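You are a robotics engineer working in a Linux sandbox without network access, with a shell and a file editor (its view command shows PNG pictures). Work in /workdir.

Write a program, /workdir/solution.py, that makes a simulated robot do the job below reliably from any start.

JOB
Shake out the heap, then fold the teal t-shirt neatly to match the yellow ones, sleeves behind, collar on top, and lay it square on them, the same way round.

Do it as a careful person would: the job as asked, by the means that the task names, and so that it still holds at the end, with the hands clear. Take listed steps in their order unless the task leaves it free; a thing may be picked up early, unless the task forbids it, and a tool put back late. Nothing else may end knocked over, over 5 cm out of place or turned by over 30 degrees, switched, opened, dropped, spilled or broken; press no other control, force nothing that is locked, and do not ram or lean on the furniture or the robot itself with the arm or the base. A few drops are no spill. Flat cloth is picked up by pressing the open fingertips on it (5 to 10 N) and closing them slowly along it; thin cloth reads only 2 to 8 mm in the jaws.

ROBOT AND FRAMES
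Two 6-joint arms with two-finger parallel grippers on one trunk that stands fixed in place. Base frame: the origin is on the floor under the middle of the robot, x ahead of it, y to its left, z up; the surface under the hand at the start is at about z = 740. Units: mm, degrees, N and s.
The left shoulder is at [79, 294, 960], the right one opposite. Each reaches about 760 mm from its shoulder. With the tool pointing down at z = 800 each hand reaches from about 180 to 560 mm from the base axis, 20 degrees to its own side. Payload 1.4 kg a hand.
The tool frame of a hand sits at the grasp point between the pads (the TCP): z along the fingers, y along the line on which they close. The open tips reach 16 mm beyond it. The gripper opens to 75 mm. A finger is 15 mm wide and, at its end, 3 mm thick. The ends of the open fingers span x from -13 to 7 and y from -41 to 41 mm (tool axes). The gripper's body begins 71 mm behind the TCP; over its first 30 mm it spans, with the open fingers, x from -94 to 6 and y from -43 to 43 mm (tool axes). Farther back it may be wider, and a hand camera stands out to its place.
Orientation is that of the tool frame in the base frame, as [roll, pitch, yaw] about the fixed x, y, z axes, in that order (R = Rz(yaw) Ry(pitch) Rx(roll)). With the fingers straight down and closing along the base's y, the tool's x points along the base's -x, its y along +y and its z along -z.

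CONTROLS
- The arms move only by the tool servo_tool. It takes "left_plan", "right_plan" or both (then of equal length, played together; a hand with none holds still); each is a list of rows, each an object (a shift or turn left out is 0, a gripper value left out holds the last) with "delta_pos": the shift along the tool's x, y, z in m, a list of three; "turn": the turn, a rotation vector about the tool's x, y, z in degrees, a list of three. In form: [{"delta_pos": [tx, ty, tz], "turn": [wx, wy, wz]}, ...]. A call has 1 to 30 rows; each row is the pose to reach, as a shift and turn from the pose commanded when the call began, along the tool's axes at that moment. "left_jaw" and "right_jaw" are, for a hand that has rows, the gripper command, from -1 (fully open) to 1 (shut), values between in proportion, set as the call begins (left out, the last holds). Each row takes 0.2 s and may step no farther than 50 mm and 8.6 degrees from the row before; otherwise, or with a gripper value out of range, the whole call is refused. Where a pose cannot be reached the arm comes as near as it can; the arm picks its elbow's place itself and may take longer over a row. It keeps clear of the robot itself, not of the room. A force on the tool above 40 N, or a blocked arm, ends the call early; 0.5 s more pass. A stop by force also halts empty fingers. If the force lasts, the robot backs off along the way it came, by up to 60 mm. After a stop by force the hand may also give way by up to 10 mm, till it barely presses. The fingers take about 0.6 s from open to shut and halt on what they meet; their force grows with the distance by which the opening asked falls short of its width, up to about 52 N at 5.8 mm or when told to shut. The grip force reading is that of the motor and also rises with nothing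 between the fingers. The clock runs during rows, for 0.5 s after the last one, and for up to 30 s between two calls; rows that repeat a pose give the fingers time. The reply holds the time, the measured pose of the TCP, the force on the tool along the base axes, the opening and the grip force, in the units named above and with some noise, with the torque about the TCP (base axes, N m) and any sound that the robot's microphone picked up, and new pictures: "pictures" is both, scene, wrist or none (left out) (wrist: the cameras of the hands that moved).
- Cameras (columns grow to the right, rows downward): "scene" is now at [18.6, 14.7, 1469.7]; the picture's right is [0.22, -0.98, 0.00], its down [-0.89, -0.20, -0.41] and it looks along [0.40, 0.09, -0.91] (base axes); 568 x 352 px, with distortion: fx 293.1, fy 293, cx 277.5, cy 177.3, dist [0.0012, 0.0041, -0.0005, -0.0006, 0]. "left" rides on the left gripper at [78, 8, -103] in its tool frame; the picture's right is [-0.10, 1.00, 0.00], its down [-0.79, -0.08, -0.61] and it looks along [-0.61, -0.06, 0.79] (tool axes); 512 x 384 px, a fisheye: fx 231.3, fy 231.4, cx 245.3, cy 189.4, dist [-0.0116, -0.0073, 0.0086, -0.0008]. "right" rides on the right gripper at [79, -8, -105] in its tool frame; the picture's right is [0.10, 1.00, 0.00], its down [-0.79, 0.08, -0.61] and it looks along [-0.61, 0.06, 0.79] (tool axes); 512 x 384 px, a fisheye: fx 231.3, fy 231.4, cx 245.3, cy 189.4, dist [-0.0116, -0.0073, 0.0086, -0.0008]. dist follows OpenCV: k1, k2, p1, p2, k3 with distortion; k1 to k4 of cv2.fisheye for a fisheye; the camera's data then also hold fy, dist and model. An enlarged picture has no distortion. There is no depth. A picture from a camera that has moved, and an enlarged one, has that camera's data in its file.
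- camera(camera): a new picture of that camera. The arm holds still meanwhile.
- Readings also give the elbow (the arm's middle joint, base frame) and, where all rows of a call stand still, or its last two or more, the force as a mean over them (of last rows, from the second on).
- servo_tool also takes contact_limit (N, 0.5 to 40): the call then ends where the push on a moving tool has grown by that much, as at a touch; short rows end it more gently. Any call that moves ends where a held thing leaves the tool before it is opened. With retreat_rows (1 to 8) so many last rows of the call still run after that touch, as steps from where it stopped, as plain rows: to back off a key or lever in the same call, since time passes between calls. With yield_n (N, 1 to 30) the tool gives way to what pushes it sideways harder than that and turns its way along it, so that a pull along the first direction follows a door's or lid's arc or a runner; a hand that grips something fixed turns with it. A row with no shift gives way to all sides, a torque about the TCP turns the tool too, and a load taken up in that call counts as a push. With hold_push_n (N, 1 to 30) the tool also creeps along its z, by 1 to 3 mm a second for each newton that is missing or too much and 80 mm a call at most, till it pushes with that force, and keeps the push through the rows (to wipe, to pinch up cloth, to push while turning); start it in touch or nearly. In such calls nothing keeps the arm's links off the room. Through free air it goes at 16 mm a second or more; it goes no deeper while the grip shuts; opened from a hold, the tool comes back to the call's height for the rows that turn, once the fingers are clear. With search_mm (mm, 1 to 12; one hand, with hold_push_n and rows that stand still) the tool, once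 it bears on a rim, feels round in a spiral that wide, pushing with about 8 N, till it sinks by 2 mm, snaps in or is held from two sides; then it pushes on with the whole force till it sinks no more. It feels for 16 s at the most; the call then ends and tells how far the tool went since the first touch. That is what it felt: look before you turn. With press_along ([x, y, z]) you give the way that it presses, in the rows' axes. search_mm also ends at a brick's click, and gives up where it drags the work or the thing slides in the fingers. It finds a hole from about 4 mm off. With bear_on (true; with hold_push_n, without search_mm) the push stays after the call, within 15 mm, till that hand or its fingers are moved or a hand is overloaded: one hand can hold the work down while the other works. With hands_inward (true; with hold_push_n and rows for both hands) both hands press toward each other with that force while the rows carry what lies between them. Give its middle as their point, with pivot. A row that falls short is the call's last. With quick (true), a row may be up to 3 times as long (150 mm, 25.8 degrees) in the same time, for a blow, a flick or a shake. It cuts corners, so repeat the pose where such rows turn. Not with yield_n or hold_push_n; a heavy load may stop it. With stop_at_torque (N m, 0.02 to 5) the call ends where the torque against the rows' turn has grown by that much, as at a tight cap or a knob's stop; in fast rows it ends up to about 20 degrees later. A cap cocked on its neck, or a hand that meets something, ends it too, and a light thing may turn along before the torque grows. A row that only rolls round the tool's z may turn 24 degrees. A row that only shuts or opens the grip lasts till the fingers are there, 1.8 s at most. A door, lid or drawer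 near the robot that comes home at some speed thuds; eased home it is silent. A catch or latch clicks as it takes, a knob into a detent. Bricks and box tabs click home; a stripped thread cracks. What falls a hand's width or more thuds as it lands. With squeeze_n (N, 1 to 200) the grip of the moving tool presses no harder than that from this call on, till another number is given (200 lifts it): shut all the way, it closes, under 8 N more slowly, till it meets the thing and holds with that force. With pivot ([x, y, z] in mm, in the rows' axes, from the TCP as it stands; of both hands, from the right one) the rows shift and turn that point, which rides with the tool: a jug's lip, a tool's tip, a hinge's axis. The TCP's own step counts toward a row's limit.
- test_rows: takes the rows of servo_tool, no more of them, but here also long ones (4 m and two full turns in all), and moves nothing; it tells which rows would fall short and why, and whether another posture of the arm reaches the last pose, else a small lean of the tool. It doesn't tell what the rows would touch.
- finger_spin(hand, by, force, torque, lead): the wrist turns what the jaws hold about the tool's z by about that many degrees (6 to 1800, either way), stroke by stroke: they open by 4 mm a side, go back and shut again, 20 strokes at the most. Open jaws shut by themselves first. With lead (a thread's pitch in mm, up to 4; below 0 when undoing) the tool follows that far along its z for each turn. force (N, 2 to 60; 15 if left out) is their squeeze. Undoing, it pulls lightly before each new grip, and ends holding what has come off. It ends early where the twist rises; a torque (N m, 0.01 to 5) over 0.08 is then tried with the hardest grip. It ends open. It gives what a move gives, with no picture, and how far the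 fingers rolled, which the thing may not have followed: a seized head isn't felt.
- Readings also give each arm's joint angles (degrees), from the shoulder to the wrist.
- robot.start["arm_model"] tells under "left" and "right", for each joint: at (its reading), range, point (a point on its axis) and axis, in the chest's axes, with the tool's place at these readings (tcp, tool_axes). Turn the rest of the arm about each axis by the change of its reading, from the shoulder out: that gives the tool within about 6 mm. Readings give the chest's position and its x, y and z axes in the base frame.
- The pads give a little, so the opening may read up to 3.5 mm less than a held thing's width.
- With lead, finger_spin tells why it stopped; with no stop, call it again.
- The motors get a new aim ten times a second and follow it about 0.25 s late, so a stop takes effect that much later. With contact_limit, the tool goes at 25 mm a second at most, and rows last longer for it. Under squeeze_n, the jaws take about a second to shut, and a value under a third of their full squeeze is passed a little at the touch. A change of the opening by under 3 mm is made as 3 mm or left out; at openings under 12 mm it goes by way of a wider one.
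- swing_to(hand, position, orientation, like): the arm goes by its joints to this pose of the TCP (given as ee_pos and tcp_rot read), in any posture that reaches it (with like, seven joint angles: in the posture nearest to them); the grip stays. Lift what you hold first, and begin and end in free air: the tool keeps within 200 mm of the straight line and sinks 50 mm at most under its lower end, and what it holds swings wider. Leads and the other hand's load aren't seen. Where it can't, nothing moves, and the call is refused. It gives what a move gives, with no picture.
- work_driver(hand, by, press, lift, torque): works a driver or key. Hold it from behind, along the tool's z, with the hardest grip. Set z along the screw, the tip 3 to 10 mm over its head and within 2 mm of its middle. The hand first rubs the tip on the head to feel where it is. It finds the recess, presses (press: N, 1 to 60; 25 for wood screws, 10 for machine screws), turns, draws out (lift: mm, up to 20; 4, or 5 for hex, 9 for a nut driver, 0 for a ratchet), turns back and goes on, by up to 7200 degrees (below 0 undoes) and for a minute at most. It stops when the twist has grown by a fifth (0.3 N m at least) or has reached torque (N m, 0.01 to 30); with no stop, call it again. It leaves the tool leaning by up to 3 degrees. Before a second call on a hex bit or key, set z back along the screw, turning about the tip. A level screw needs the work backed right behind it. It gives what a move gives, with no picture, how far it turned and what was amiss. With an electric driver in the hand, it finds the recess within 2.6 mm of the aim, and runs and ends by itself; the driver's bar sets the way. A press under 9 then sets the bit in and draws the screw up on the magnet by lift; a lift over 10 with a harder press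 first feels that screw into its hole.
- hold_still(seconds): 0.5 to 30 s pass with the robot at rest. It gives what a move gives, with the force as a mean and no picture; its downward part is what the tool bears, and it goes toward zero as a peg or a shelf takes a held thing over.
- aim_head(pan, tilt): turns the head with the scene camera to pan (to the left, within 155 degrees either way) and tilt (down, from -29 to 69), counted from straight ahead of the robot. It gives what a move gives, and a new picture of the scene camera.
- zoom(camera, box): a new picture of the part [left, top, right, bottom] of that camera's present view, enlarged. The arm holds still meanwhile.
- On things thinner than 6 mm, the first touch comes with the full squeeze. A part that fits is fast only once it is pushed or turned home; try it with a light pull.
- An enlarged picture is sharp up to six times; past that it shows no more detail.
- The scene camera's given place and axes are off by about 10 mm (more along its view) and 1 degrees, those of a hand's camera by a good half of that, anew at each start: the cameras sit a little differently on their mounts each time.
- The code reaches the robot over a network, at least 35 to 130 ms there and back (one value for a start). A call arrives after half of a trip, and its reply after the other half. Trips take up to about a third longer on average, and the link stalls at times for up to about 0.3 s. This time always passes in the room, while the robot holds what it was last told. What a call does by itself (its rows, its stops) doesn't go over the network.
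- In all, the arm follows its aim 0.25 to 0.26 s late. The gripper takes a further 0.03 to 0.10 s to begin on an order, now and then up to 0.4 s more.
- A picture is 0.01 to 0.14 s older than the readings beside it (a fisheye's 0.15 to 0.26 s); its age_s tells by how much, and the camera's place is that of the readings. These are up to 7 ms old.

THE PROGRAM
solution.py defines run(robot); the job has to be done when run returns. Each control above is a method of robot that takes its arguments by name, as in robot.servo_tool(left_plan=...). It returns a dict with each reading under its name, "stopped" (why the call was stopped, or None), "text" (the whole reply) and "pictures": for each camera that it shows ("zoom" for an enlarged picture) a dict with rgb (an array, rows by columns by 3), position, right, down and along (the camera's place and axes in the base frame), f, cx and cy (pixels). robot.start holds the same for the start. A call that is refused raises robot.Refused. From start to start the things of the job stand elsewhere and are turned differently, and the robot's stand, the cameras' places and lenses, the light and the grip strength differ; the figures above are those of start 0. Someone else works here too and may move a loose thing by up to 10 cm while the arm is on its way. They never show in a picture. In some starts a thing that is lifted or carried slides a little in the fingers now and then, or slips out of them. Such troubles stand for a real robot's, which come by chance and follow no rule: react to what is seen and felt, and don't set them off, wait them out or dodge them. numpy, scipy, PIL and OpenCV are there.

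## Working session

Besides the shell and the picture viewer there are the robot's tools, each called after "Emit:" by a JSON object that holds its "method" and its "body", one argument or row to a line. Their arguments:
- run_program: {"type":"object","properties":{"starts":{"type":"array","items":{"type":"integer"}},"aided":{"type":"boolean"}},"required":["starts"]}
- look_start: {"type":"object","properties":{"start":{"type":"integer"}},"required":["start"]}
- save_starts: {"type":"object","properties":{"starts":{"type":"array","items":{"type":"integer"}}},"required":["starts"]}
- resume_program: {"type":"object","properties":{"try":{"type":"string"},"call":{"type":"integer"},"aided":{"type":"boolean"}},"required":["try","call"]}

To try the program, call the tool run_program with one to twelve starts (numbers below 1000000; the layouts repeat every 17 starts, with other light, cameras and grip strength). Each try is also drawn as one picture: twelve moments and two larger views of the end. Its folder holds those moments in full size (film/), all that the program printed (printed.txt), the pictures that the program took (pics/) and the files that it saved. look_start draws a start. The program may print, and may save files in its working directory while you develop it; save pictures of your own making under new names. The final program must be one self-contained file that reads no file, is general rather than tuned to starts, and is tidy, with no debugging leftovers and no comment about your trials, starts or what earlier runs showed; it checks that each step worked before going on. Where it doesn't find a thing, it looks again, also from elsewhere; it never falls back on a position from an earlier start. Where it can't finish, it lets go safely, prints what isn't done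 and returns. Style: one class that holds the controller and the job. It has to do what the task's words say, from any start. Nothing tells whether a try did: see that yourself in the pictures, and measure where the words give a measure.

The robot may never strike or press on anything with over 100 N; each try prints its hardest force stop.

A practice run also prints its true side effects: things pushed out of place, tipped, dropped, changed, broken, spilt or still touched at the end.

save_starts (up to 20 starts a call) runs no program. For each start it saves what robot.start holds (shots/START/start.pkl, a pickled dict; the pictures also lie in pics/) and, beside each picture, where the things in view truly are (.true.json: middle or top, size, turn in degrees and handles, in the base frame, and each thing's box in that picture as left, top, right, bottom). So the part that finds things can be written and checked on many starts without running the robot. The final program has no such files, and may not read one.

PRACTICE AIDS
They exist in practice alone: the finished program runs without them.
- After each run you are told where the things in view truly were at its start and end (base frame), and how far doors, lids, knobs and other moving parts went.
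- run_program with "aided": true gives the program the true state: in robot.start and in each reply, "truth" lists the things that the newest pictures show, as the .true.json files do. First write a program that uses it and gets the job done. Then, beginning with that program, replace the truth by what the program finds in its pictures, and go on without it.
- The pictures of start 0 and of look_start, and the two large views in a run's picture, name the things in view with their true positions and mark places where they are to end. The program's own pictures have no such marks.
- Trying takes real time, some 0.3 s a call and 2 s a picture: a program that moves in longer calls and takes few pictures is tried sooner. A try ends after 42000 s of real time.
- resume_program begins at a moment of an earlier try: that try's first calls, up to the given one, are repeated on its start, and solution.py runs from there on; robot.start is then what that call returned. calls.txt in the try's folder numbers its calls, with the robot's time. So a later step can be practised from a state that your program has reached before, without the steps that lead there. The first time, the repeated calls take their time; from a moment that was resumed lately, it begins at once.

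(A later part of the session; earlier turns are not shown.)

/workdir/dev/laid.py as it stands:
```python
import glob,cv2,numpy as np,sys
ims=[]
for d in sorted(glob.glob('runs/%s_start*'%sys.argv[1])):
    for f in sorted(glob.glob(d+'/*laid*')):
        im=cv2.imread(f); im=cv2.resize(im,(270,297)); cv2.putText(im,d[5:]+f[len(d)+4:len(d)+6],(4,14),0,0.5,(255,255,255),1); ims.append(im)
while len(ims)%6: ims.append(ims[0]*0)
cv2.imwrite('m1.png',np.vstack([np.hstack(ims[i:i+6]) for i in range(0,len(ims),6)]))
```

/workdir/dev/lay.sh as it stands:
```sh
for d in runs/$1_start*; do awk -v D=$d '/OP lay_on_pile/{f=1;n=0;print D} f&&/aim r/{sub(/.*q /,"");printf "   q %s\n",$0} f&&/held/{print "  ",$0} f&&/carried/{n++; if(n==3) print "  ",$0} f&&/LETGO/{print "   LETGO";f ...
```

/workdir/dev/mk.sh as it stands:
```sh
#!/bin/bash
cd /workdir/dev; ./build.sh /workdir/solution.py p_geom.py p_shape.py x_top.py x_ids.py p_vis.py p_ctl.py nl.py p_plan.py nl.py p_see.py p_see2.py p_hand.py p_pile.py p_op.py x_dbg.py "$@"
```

Emit:
{"method": "run_program", "body": {
  "starts": [2069,2052,1032,2043,2060,2057,2040,2053,2070,2058,1021,2059],
  "aided": true
}}

```text
start 2069: the program ran to its end; ended at 171 s after 90 calls; force stops 0; side effects: tee pile was pushed out of place; picture: runs/025_start2069/film.png
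truly, at the start (base frame, mm): teal t-shirt middle [465.0, 142.0, 742.0], its own corners (two of the hem, then the upper outer ends) [[199.0, 245.0, 742.0], [282.0, -77.0, 742.0], [639.0, -74.0, 743.0], [513.0, 414.0, 743.0]], the middle of its top edge [661.0, 192.0, 742.0], 100% lying open; folded yellow t-shirt middle [307.0, 538.0, 771.0], turned -44.0 degrees; folded yellow t-shirt middle [311.0, 545.0, 750.0], turned -47.0 degrees
truly, at the end (base frame, mm): teal t-shirt middle [415.0, 249.0, 790.0], its own corners (two of the hem, then the upper outer ends) [[493.0, 270.0, 784.0], [504.0, 177.0, 785.0], [494.0, 265.0, 783.0], [428.0, 225.0, 786.0]], the middle of its top edge [530.0, 265.0, 783.0], 29% lying open; folded yellow t-shirt middle [463.0, 272.0, 771.0], turned -86.0 degrees; folded yellow t-shirt middle [473.0, 272.0, 750.0], turned -89.0 degrees
faults []
Not done: the pile is not back in its place

start 2052: the program ran to its end; ended at 174 s after 99 calls; force stops 0; side effects: tee pile was pushed out of place; picture: runs/025_start2052/film.png
truly, at the start (base frame, mm): teal t-shirt middle [465.0, 142.0, 742.0], its own corners (two of the hem, then the upper outer ends) [[199.0, 245.0, 742.0], [282.0, -77.0, 742.0], [639.0, -74.0, 743.0], [513.0, 414.0, 743.0]], the middle of its top edge [661.0, 192.0, 742.0], 100% lying open; folded yellow t-shirt middle [307.0, 538.0, 771.0], turned -44.0 degrees; folded yellow t-shirt middle [311.0, 545.0, 750.0], turned -47.0 degrees
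truly, at the end (base frame, mm): teal t-shirt middle [461.0, 256.0, 791.0], its own corners (two of the hem, then the upper outer ends) [[563.0, 316.0, 783.0], [565.0, 223.0, 783.0], [478.0, 280.0, 783.0], [483.0, 239.0, 787.0]], the middle of its top edge [566.0, 271.0, 792.0], 31% lying open; folded yellow t-shirt middle [465.0, 255.0, 771.0], turned -85.0 degrees; folded yellow t-shirt middle [476.0, 255.0, 750.0], turned -88.0 degrees
faults []
Not done: the pile is not back in its place

start 1032: the program ran to its end; ended at 173 s after 100 calls; force stops 0; side effects: tee pile was pushed out of place; picture: runs/025_start1032/film.png
truly, at the start (base frame, mm): teal t-shirt middle [465.0, 142.0, 742.0], its own corners (two of the hem, then the upper outer ends) [[199.0, 245.0, 742.0], [282.0, -77.0, 742.0], [639.0, -74.0, 743.0], [513.0, 414.0, 743.0]], the middle of its top edge [661.0, 192.0, 742.0], 100% lying open; folded yellow t-shirt middle [307.0, 538.0, 771.0], turned -44.0 degrees; folded yellow t-shirt middle [311.0, 545.0, 750.0], turned -47.0 degrees
truly, at the end (base frame, mm): teal t-shirt middle [419.0, 255.0, 792.0], its own corners (two of the hem, then the upper outer ends) [[519.0, 281.0, 790.0], [490.0, 172.0, 783.0], [473.0, 251.0, 784.0], [437.0, 226.0, 787.0]], the middle of its top edge [529.0, 238.0, 783.0], 30% lying open; folded yellow t-shirt middle [436.0, 248.0, 771.0], turned -96.0 degrees; folded yellow t-shirt middle [445.0, 254.0, 750.0], turned -99.0 degrees
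Trouble: a hand could not reach its place
faults ["the t-shirt is not the pile's size", "the t-shirt's chest is not smooth"]
Not done: the pile is not back in its place

start 2043: the program ran to its end; ended at 168 s after 93 calls; force stops 0; side effects: tee pile was pushed out of place; picture: runs/025_start2043/film.png
truly, at the start (base frame, mm): teal t-shirt middle [427.0, 3.0, 742.0], its own corners (two of the hem, then the upper outer ends) [[237.0, 215.0, 742.0], [165.0, -110.0, 742.0], [485.0, -269.0, 743.0], [594.0, 224.0, 743.0]], the middle of its top edge [625.0, -41.0, 742.0], 100% lying open; folded yellow t-shirt middle [530.0, 452.0, 771.0], turned -88.0 degrees; folded yellow t-shirt middle [542.0, 461.0, 750.0], turned -91.0 degrees
truly, at the end (base frame, mm): teal t-shirt middle [406.0, 251.0, 789.0], its own corners (two of the hem, then the upper outer ends) [[499.0, 269.0, 783.0], [481.0, 176.0, 775.0], [461.0, 259.0, 783.0], [421.0, 225.0, 787.0]], the middle of its top edge [519.0, 235.0, 784.0], 30% lying open; tea towel middle [122.0, 718.0, 913.0], its own corners [[258.0, 568.0, 911.0], [257.0, 573.0, 913.0], [251.0, 574.0, 914.0], [246.0, 575.0, 916.0]], 27% lying open; folded yellow t-shirt middle [442.0, 268.0, 771.0], turned -83.0 degrees; folded yellow t-shirt middle [453.0, 276.0, 750.0], turned -86.0 degrees
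truly, parts that move: blender speed dial turns from 0 (shut) to 120 (open) degrees: 0 at the start, 0 to 0 on the way, 0 at the end
faults []
Not done: the pile is not back in its place

start 2060: the program ran to its end; ended at 174 s after 96 calls; force stops 0; side effects: tee pile was pushed out of place; picture: runs/025_start2060/film.png
truly, at the start (base frame, mm): teal t-shirt middle [427.0, 3.0, 742.0], its own corners (two of the hem, then the upper outer ends) [[237.0, 215.0, 742.0], [165.0, -110.0, 742.0], [485.0, -268.0, 743.0], [594.0, 224.0, 743.0]], the middle of its top edge [625.0, -41.0, 742.0], 100% lying open; folded yellow t-shirt middle [530.0, 452.0, 771.0], turned -88.0 degrees
truly, at the end (base frame, mm): teal t-shirt middle [391.0, 248.0, 791.0], its own corners (two of the hem, then the upper outer ends) [[480.0, 284.0, 783.0], [490.0, 199.0, 783.0], [432.0, 277.0, 783.0], [389.0, 253.0, 787.0]], the middle of its top edge [500.0, 242.0, 788.0], 30% lying open; tea towel middle [122.0, 718.0, 913.0], its own corners [[258.0, 568.0, 911.0], [257.0, 573.0, 913.0], [251.0, 574.0, 914.0], [246.0, 575.0, 916.0]], 27% lying open; folded yellow t-shirt middle [413.0, 249.0, 771.0], turned -92.0 degrees; folded yellow t-shirt middle [427.0, 259.0, 750.0], turned -95.0 degrees
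truly, parts that move: blender speed dial turns from 0 (shut) to 120 (open) degrees: 0 at the start, 0 to 0 on the way, 0 at the end
faults ['a part of the t-shirt sticks out']
Not done: the pile is not back in its place

start 2057: the program ran to its end; ended at 175 s after 98 calls; force stops 0; side effects: tee pile was pushed out of place; picture: runs/025_start2057/film.png
truly, at the start (base frame, mm): teal t-shirt middle [461.0, 77.0, 742.0], its own corners (two of the hem, then the upper outer ends) [[220.0, 230.0, 742.0], [239.0, -102.0, 742.0], [589.0, -169.0, 743.0], [561.0, 335.0, 743.0]], the middle of its top edge [663.0, 88.0, 742.0], 100% lying open; folded yellow t-shirt middle [441.0, 492.0, 771.0], turned -57.0 degrees; folded yellow t-shirt middle [448.0, 497.0, 750.0], turned -60.0 degrees
truly, at the end (base frame, mm): teal t-shirt middle [422.0, 240.0, 792.0], its own corners (two of the hem, then the upper outer ends) [[546.0, 277.0, 781.0], [498.0, 228.0, 783.0], [434.0, 270.0, 783.0], [446.0, 207.0, 794.0]], the middle of its top edge [531.0, 236.0, 787.0], 29% lying open; folded yellow t-shirt middle [424.0, 244.0, 771.0], turned -93.0 degrees; folded yellow t-shirt middle [435.0, 241.0, 750.0], turned -95.0 degrees; tea towel middle [-61.0, 650.0, 913.0], its own corners [[116.0, 552.0, 911.0], [113.0, 556.0, 913.0], [107.0, 555.0, 914.0], [102.0, 554.0, 916.0]], 27% lying open
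truly, parts that move: blender speed dial turns from 0 (shut) to 120 (open) degrees: 0 at the start, 0 to 0 on the way, 0 at the end
faults []
Not done: the pile is not back in its place

start 2040: the program ran to its end; ended at 168 s after 90 calls; force stops 0; side effects: tee pile was pushed out of place; picture: runs/025_start2040/film.png
truly, at the start (base frame, mm): teal t-shirt middle [461.0, 77.0, 742.0], its own corners (two of the hem, then the upper outer ends) [[220.0, 230.0, 742.0], [239.0, -102.0, 742.0], [589.0, -169.0, 743.0], [561.0, 335.0, 743.0]], the middle of its top edge [663.0, 88.0, 742.0], 100% lying open; folded yellow t-shirt middle [441.0, 492.0, 771.0], turned -57.0 degrees; folded yellow t-shirt middle [448.0, 497.0, 750.0], turned -60.0 degrees
truly, at the end (base frame, mm): teal t-shirt middle [417.0, 259.0, 791.0], its own corners (two of the hem, then the upper outer ends) [[544.0, 317.0, 783.0], [494.0, 236.0, 783.0], [450.0, 293.0, 788.0], [439.0, 238.0, 790.0]], the middle of its top edge [522.0, 245.0, 787.0], 30% lying open; folded yellow t-shirt middle [450.0, 264.0, 771.0], turned -87.0 degrees; folded yellow t-shirt middle [460.0, 267.0, 750.0], turned -89.0 degrees; tea towel middle [-61.0, 650.0, 913.0], its own corners [[116.0, 552.0, 911.0], [113.0, 556.0, 913.0], [107.0, 555.0, 914.0], [102.0, 554.0, 916.0]], 27% lying open
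truly, parts that move: blender speed dial turns from 0 (shut) to 120 (open) degrees: 0 at the start, 0 to 0 on the way, 0 at the end
faults ["the t-shirt is not the pile's size", "the t-shirt's chest is not smooth"]
Not done: the pile is not back in its place

start 2053: the program ran to its end; ended at 174 s after 99 calls; force stops 0; side effects: tee pile was pushed out of place; tee is still touched; picture: runs/025_start2053/film.png
truly, at the start (base frame, mm): teal t-shirt middle [432.0, 109.0, 742.0], its own corners (two of the hem, then the upper outer ends) [[181.0, 243.0, 742.0], [224.0, -87.0, 742.0], [579.0, -127.0, 743.0], [513.0, 374.0, 743.0]], the middle of its top edge [633.0, 135.0, 742.0], 100% lying open; folded yellow t-shirt middle [245.0, 500.0, 771.0], turned -70.0 degrees; folded yellow t-shirt middle [253.0, 514.0, 750.0], turned -73.0 degrees
truly, at the end (base frame, mm): teal t-shirt middle [262.0, 494.0, 814.0], its own corners (two of the hem, then the upper outer ends) [[290.0, 518.0, 742.0], [276.0, 392.0, 742.0], [287.0, 444.0, 741.0], [207.0, 531.0, 748.0]], the middle of its top edge [343.0, 485.0, 761.0], 17% lying open; folded yellow t-shirt middle [458.0, 250.0, 771.0], turned -84.0 degrees; folded yellow t-shirt middle [468.0, 251.0, 750.0], turned -87.0 degrees
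faults []
Not done: the pile is not back in its place

start 2070: the program ran to its end; ended at 168 s after 95 calls; force stops 0; side effects: tee pile was pushed out of place; picture: runs/025_start2070/film.png
truly, at the start (base frame, mm): teal t-shirt middle [432.0, 109.0, 742.0], its own corners (two of the hem, then the upper outer ends) [[181.0, 244.0, 742.0], [224.0, -87.0, 742.0], [579.0, -126.0, 743.0], [513.0, 374.0, 743.0]], the middle of its top edge [633.0, 135.0, 742.0], 100% lying open; folded yellow t-shirt middle [244.0, 500.0, 771.0], turned -70.0 degrees; folded yellow t-shirt middle [253.0, 514.0, 750.0], turned -73.0 degrees
truly, at the end (base frame, mm): teal t-shirt middle [428.0, 244.0, 791.0], its own corners (two of the hem, then the upper outer ends) [[529.0, 288.0, 783.0], [513.0, 208.0, 783.0], [456.0, 277.0, 783.0], [457.0, 218.0, 789.0]], the middle of its top edge [539.0, 241.0, 787.0], 29% lying open; folded yellow t-shirt middle [438.0, 243.0, 771.0], turned -89.0 degrees; folded yellow t-shirt middle [448.0, 243.0, 750.0], turned -92.0 degrees
faults ["the t-shirt's chest is not smooth"]
Not done: the pile is not back in its place

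start 2058: the program ran to its end; ended at 160 s after 90 calls; force stops 0; side effects: tee pile was pushed out of place; picture: runs/025_start2058/film.png
truly, at the start (base frame, mm): teal t-shirt middle [412.0, 133.0, 742.0], its own corners (two of the hem, then the upper outer ends) [[165.0, 276.0, 742.0], [197.0, -55.0, 742.0], [550.0, -108.0, 743.0], [502.0, 395.0, 743.0]], the middle of its top edge [614.0, 152.0, 742.0], 100% lying open; folded yellow t-shirt middle [306.0, 492.0, 771.0], turned -72.0 degrees; folded yellow t-shirt middle [315.0, 505.0, 750.0], turned -75.0 degrees
truly, at the end (base frame, mm): teal t-shirt middle [451.0, 263.0, 791.0], its own corners (two of the hem, then the upper outer ends) [[533.0, 303.0, 783.0], [555.0, 227.0, 783.0], [491.0, 296.0, 783.0], [444.0, 245.0, 787.0]], the middle of its top edge [565.0, 282.0, 784.0], 31% lying open; folded yellow t-shirt middle [459.0, 264.0, 771.0], turned -85.0 degrees; folded yellow t-shirt middle [468.0, 267.0, 750.0], turned -87.0 degrees
faults []
Not done: the pile is not back in its place

start 1021: the program ran to its end; ended at 178 s after 99 calls; force stops 0; side effects: tee pile was pushed out of place; picture: runs/025_start1021/film.png
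truly, at the start (base frame, mm): teal t-shirt middle [412.0, 133.0, 742.0], its own corners (two of the hem, then the upper outer ends) [[165.0, 276.0, 742.0], [197.0, -55.0, 742.0], [550.0, -108.0, 743.0], [502.0, 395.0, 743.0]], the middle of its top edge [614.0, 152.0, 742.0], 100% lying open; folded yellow t-shirt middle [306.0, 492.0, 771.0], turned -72.0 degrees; folded yellow t-shirt middle [315.0, 505.0, 750.0], turned -75.0 degrees
truly, at the end (base frame, mm): teal t-shirt middle [387.0, 240.0, 791.0], its own corners (two of the hem, then the upper outer ends) [[499.0, 281.0, 783.0], [470.0, 225.0, 783.0], [421.0, 285.0, 783.0], [387.0, 208.0, 791.0]], the middle of its top edge [498.0, 233.0, 787.0], 29% lying open; folded yellow t-shirt middle [415.0, 243.0, 771.0], turned -89.0 degrees; folded yellow t-shirt middle [425.0, 243.0, 750.0], turned -92.0 degrees
faults []
Not done: the pile is not back in its place

start 2059: the program ran to its end; ended at 164 s after 92 calls; force stops 0; side effects: tee pile was pushed out of place; picture: runs/025_start2059/film.png
truly, at the start (base frame, mm): teal t-shirt middle [449.0, -44.0, 742.0], its own corners (two of the hem, then the upper outer ends) [[263.0, 172.0, 742.0], [184.0, -151.0, 742.0], [500.0, -317.0, 743.0], [620.0, 173.0, 743.0]], the middle of its top edge [646.0, -93.0, 742.0], 100% lying open; folded yellow t-shirt middle [455.0, 437.0, 771.0], turned -103.0 degrees; folded yellow t-shirt middle [466.0, 438.0, 750.0], turned -106.0 degrees
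truly, at the end (base frame, mm): teal t-shirt middle [433.0, 254.0, 792.0], its own corners (two of the hem, then the upper outer ends) [[501.0, 297.0, 796.0], [517.0, 233.0, 783.0], [435.0, 282.0, 783.0], [461.0, 231.0, 787.0]], the middle of its top edge [548.0, 267.0, 785.0], 30% lying open; tea towel middle [154.0, 703.0, 913.0], its own corners [[286.0, 550.0, 911.0], [286.0, 555.0, 913.0], [279.0, 555.0, 914.0], [274.0, 557.0, 916.0]], 27% lying open; folded yellow t-shirt middle [444.0, 258.0, 771.0], turned -83.0 degrees; folded yellow t-shirt middle [454.0, 264.0, 750.0], turned -86.0 degrees; blender speed dial middle [268.0, 899.0, 995.0], turned to 0.0 degrees (shut 0.0, open 120.0)
truly, parts that move: blender speed dial turns from 0 (shut) to 120 (open) degrees: 0 at the start, 0 to 0 on the way, 0 at the end
faults []
Not done: the pile is not back in its place
```

```bash
cd /workdir; python3 dev/laid.py 025; for d in runs/025_start*; do echo $d $(grep VARIANT $d/log.txt); grep -A3 "OP lay_on" $d/log.txt | grep held | sed -e 's/t=[0-9.]* real=[0-9]*//' -e 's/F=\[[^]]*\]//g'; grep "^LAID" $d/log.txt | sed -e 's/corners.*//' | tr '\n' '|'; echo; grep -A1 SHORT $d/log.txt; done; cd f; python3 o19.py 025
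```

```text
runs/025_start1021 VARIANT 10 6 ('sweep', 'widen')
  held  | r p=[312 -53 742] d=[ 4  3 -1]  w=6.8 | l p=[412  66 745] d=[ 3 -8  3]  w=4.8
LAID centre [-14   2  11] top 38.0 neck [100   2   6] |LAIDSWEEP centre [-25  -2  10] top 32.0 neck [ 87 -12   5] |LAIDWIDEN centre [-28  -3   9] top 32.0 neck [ 83 -11   5] |
runs/025_start1032 VARIANT 2 6 ('widen', 'pat')
  held  | r p=[328 -30 762] d=[9 6 2]  w=7.0 | l p=[414  77 746] d=[ 1 -5  1]  w=6.7
LAID centre [-13   5  13] top 49.0 neck [98  3  1] |LAIDWIDEN centre [-18   5  11] top 44.0 neck [94  0  1] |LAIDPAT centre [-18   5  10] top 38.0 neck [94  0  1] |
SHORT None ['right hand out of reach, approached as far as the arm can: row 2 (row 2: the arm would meet the other arm; short by 16.0 mm and 1.0 degrees)']
   at t=115.0 real=1898 | r p=[365 336 851] d=[0 0 0] F=[ 5  8 -4] w=35.1 | l p=[554 344 861] d=[0 0 0] F=[-3  1 -3] w=35.1
runs/025_start2040 VARIANT 6 6 ('pat', 'sweep')
  held  | r p=[330 -36 761] d=[13  8  3]  w=7.2 | l p=[400  70 746] d=[ 2 -5  1]  w=5.3
LAID centre [-8  3 12] top 47.0 neck [100  -1   5] |LAIDPAT centre [-9  3 11] top 41.0 neck [99 -2  5] |LAIDSWEEP centre [-33  -3   9] top 31.0 neck [ 71 -23   5] |
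runs/025_start2043 VARIANT 3 0 ('pat', 'sweep')
  held  | r p=[321 -36 755] d=[ 9 14  8]  w=6.0 | l p=[414  65 747] d=[ 4 -7  1]  w=5.5
LAID centre [-9 -4 11] top 45.0 neck [109   1   1] |LAIDPAT centre [-10  -5  10] top 32.0 neck [108  -2   1] |LAIDSWEEP centre [-38 -12   7] top 27.0 neck [ 72 -42   2] |
runs/025_start2052 VARIANT 1 0 ('sweep', 'widen')
  held  | r p=[333 -26 761] d=[12 13  6]  w=5.0 | l p=[418  67 747] d=[ 5 -7  2]  w=6.6
LAID centre [ 0  0 11] top 39.0 neck [109   3   9] |LAIDSWEEP centre [-5  1  9] top 32.0 neck [102   7  10] |LAIDWIDEN centre [-4  1  9] top 31.0 neck [102   7  10] |
runs/025_start2053 VARIANT 7 0 ('sweep', 'widen')
  held  | r p=[323 -27 759] d=[ 7 17  8]  w=3.6 | l p=[413  71 746] d=[ 2 -5  1]  w=6.6
LAID centre [-1  0 12] top 40.0 neck [112   4   6] |LAIDSWEEP centre [-14   3  10] top 29.0 neck [94 13  6] |LAIDWIDEN centre [-169  263   33] top 191.0 neck [-89 246 -22] |
runs/025_start2057 VARIANT 5 0 ('widen', 'pat')
  held  | r p=[332 -32 759] d=[14 13  8]  w=4.9 | l p=[411  63 745] d=[ 0 -4  1]  w=5.2
LAID centre [ 0 -3 12] top 44.0 neck [108   0   5] |LAIDWIDEN centre [-1 -5 10] top 38.0 neck [108  -3   5] |LAIDPAT centre [-2 -4 10] top 37.0 neck [107  -2   5] |
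runs/025_start2058 VARIANT 9 0 ('pat', 'sweep')
  held  | r p=[321 -44 743] d=[9 8 4]  w=6.3 | l p=[423  69 744] d=[ 2 -7  2]  w=6.6
LAID centre [-8  0 11] top 37.0 neck [108  10   2] |LAIDPAT centre [-8  0 10] top 34.0 neck [107   9   2] |LAIDSWEEP centre [-8  0  9] top 34.0 neck [107   9   2] |
runs/025_start2059 VARIANT 11 0 ('widen', 'pat')
  held  | r p=[329 -40 755] d=[10 13  8]  w=6.5 | l p=[416  65 748] d=[ 1 -5  2]  w=5.0
LAID centre [-14  -3  11] top 42.0 neck [102  -1   3] |LAIDWIDEN centre [-11  -4  10] top 43.0 neck [104  -4   3] |LAIDPAT centre [-11  -3  10] top 33.0 neck [104  -4   3] |
runs/025_start2060 VARIANT 4 6 ('sweep', 'widen')
  held  | r p=[322 -47 755] d=[5 7 2]  w=5.4 | l p=[418  62 747] d=[ 2 -6  2]  w=6.8
LAID centre [-4  1 11] top 42.0 neck [112  -2   3] |LAIDSWEEP centre [-18  -2  10] top 44.0 neck [92 -4  4] |LAIDWIDEN centre [-22  -2   9] top 42.0 neck [87 -4  6] |
runs/025_start2069 VARIANT 0 6 ('pat', 'sweep')
  held  | r p=[318 -30 761] d=[1 6 1]  w=4.4 | l p=[425  79 745] d=[ 3 -6  2]  w=4.8
LAID centre [ -5 -10  13] top 42.0 neck [116   6   0] |LAIDPAT centre [ -6 -10  11] top 37.0 neck [115   6   0] |LAIDSWEEP centre [-49 -20   8] top 36.0 neck [ 66 -12   1] |
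runs/025_start2070 VARIANT 8 6 ('widen', 'pat')
  held  | r p=[319 -39 760] d=[6 5 1]  w=4.7 | l p=[399  79 747] d=[-2 -2  2]  w=6.1
LAID centre [-4  0 11] top 50.0 neck [111  -1   1] |LAIDWIDEN centre [-10   0  10] top 32.0 neck [101  -5   4] |LAIDPAT centre [-10   1   9] top 32.0 neck [101  -4   5] |
0 025_start2040 span 153 [-17, -15, -18, -13] len 197.0 wid 200.0 top 47.0 crease [219.2 227.8]
0 025_start2057 span 154 [-22, -11, -11, -11] len 206.0 wid 200.0 top 44.0 crease [228.9 226.8]
1 025_start1021 span 156 [-9, -11, -13, -17] len 213.0 wid 193.0 top 38.0 crease [217.9 224.8]
1 025_start2058 span 162 [-16, -23, -24, -21] len 221.0 wid 200.0 top 37.0 crease [216.  216.9]
2 025_start2059 span 160 [-20, -12, -16, -12] len 208.0 wid 206.0 top 42.0 crease [220.5 218.3]
3 025_start2043 span 165 [-19, -17, -12, -16] len 213.0 wid 210.0 top 45.0 crease [221.2 214.8]
3 025_start2060 span 163 [-12, -20, -17, -19] len 215.0 wid 191.0 top 42.0 crease [226.7 214.1]
12 025_start2052 span 157 [-20, -10, -7, -7] len 212.0 wid 205.0 top 39.0 crease [229.3 225. ]
12 025_start2069 span 172 [-7, -9, -12, -11] len 218.0 wid 195.0 top 42.0 crease [207.6 207.4]
13 025_start2053 span 163 [-20, -14, -15, -9] len 210.0 wid 194.0 top 40.0 crease [227.1 217.1]
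13 025_start2070 span 162 [-10, -14, -12, -11] len 211.0 wid 200.0 top 50.0 crease [215.5 216.9]
```

View /workdir/m1.png

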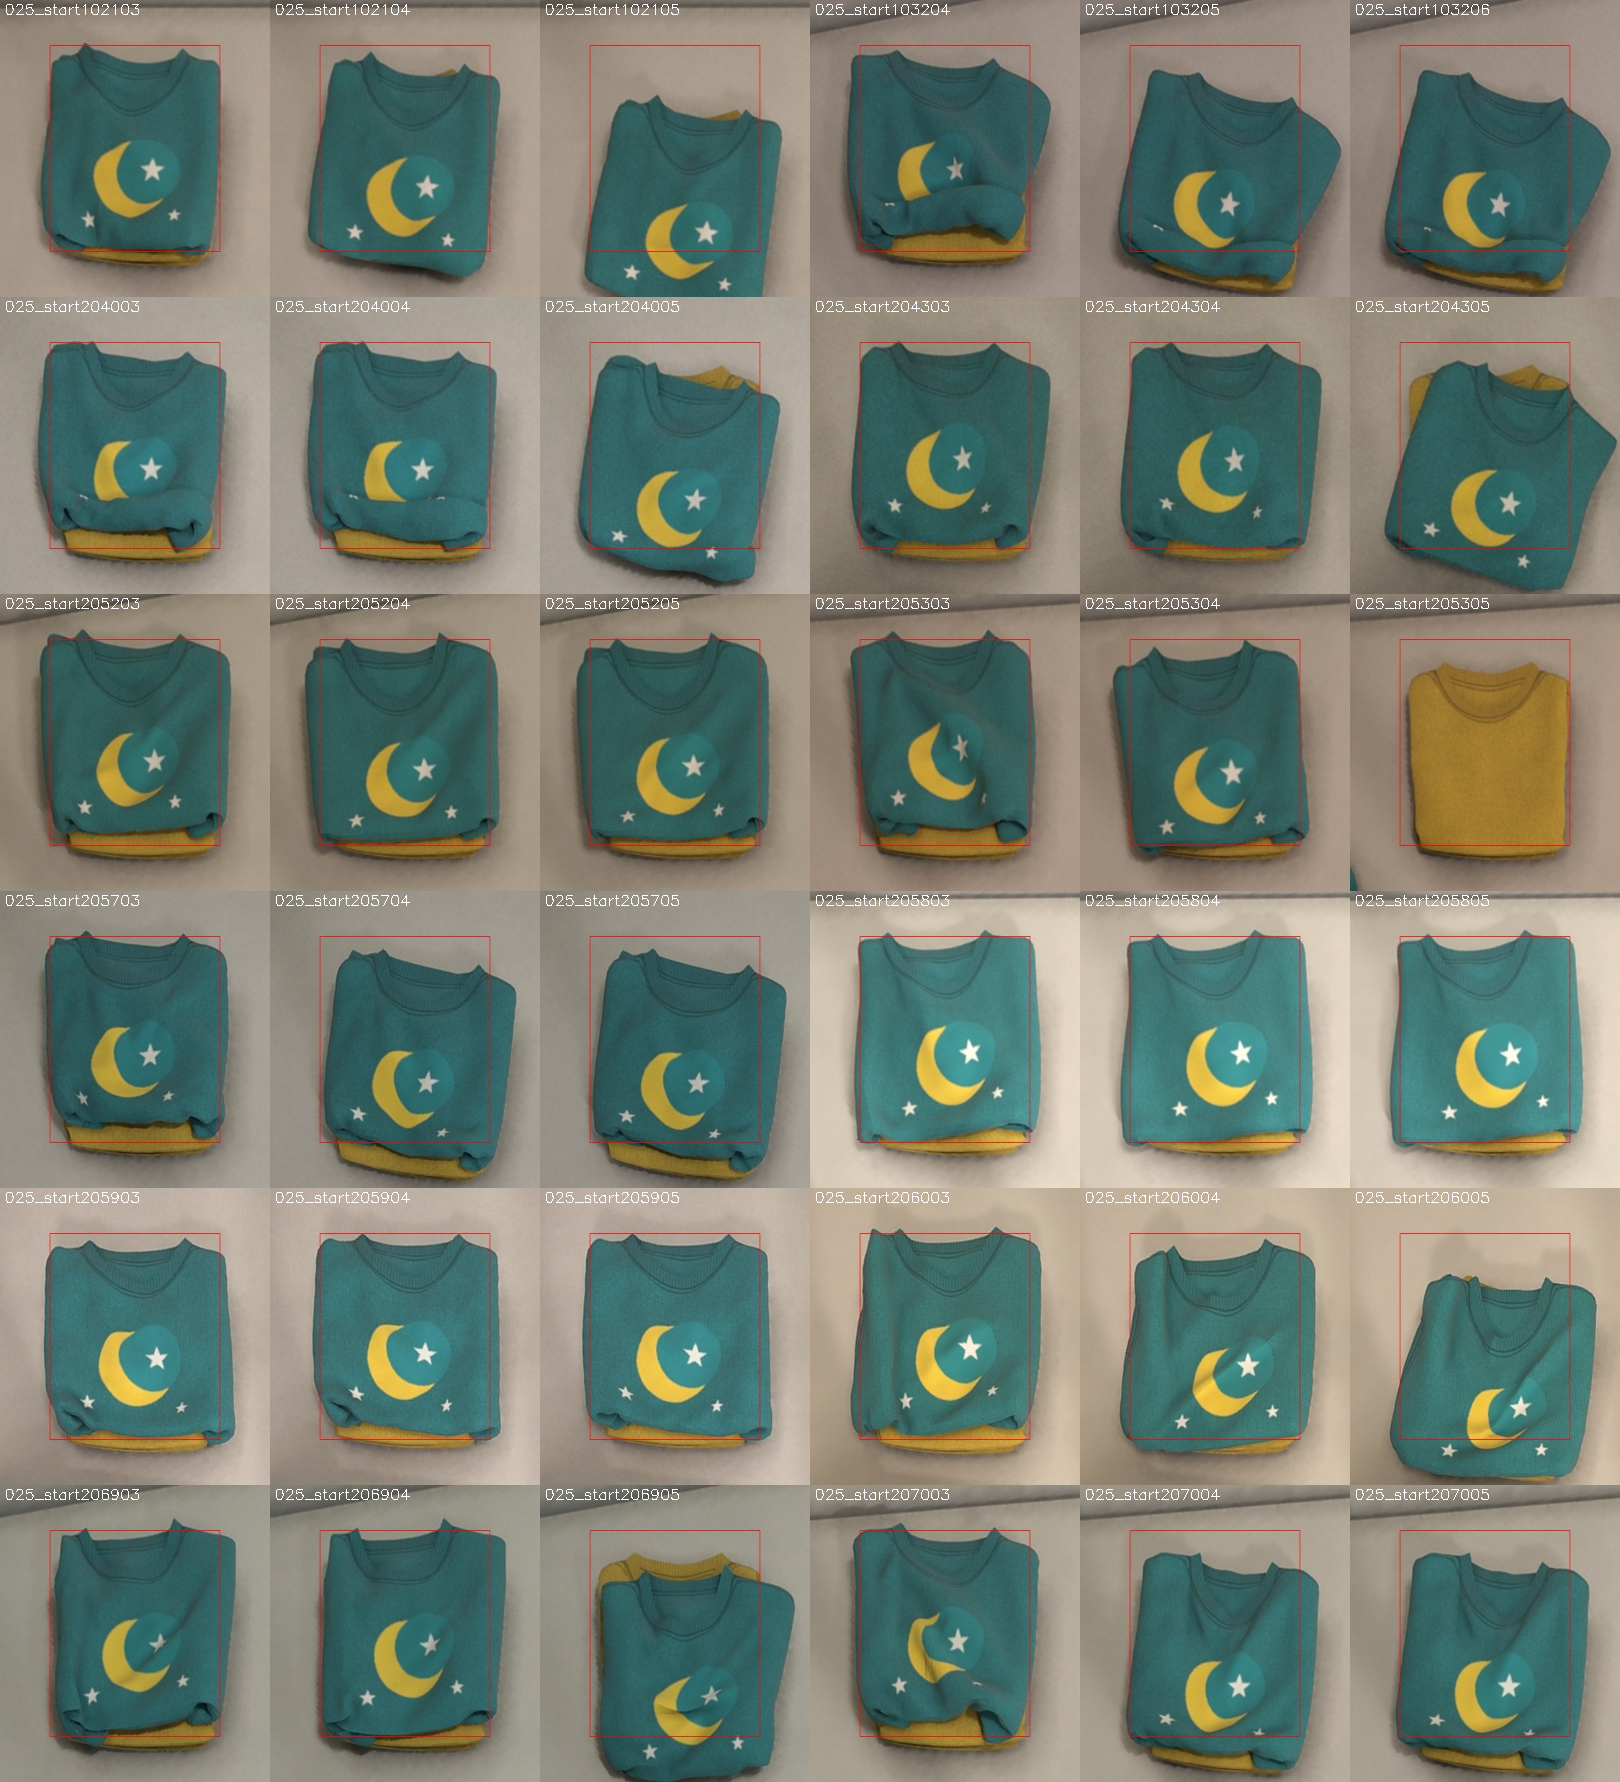

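```bash
cd /workdir/f; ls; wc -l *.py; cat mk.sh
```

```text
a_base.py
b_motion.py
c_see.py
d_cloth.py
e_pile.py
ed.py
edges.py
g_job.py
jo.py
judge.py
mk.sh
none.py
o1.py
o10.py
o11.py
o12.py
o13.py
o14.py
o15.py
o16.py
o17.py
o18.py
o19.py
o2.py
o20.py
o21.py
o22.py
o3.py
o4.py
o5.py
o6.py
o7.py
o8.py
o9.py
off.py
p1.py
p10.py
p2.py
p3.py
p4.py
p5.py
p6.py
p7.py
p8.py
p9.py
tail.py
x19.py
x20.py
x21.py
x22.py
x23.py
x25.py
   295 a_base.py
   231 b_motion.py
   265 c_see.py
   302 d_cloth.py
   169 e_pile.py
     2 ed.py
    28 edges.py
   147 g_job.py
    36 jo.py
    25 judge.py
     1 none.py
     7 o1.py
    19 o10.py
     8 o11.py
    12 o12.py
    18 o13.py
     6 o14.py
    15 o15.py
    13 o16.py
    30 o17.py
    15 o18.py
    21 o19.py
    20 o2.py
    18 o20.py
    17 o21.py
     4 o22.py
    31 o3.py
    30 o4.py
    13 o5.py
    15 o6.py
    20 o7.py
    19 o8.py
    10 o9.py
    13 off.py
   252 p1.py
     4 p10.py
    51 p2.py
    75 p3.py
   107 p4.py
   139 p5.py
    14 p6.py
    44 p7.py
    10 p8.py
    76 p9.py
   181 tail.py
     8 x19.py
    77 x20.py
     6 x21.py
     6 x22.py
    50 x23.py
    77 x25.py
  3052 total
#!/bin/bash
# ./mk.sh            -> final program;   ./mk.sh exp.py -> with the development tail
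cd /workdir/f
cat a_base.py b_motion.py c_see.py d_cloth.py e_pile.py g_job.py > ../solution.py
if [ -n "$1" ]; then cat tail.py ../dev/x_ids.py "$@" >> ../solution.py; fi
python3 -m py_compile ../solution.py; wc -l ../solution.py
```

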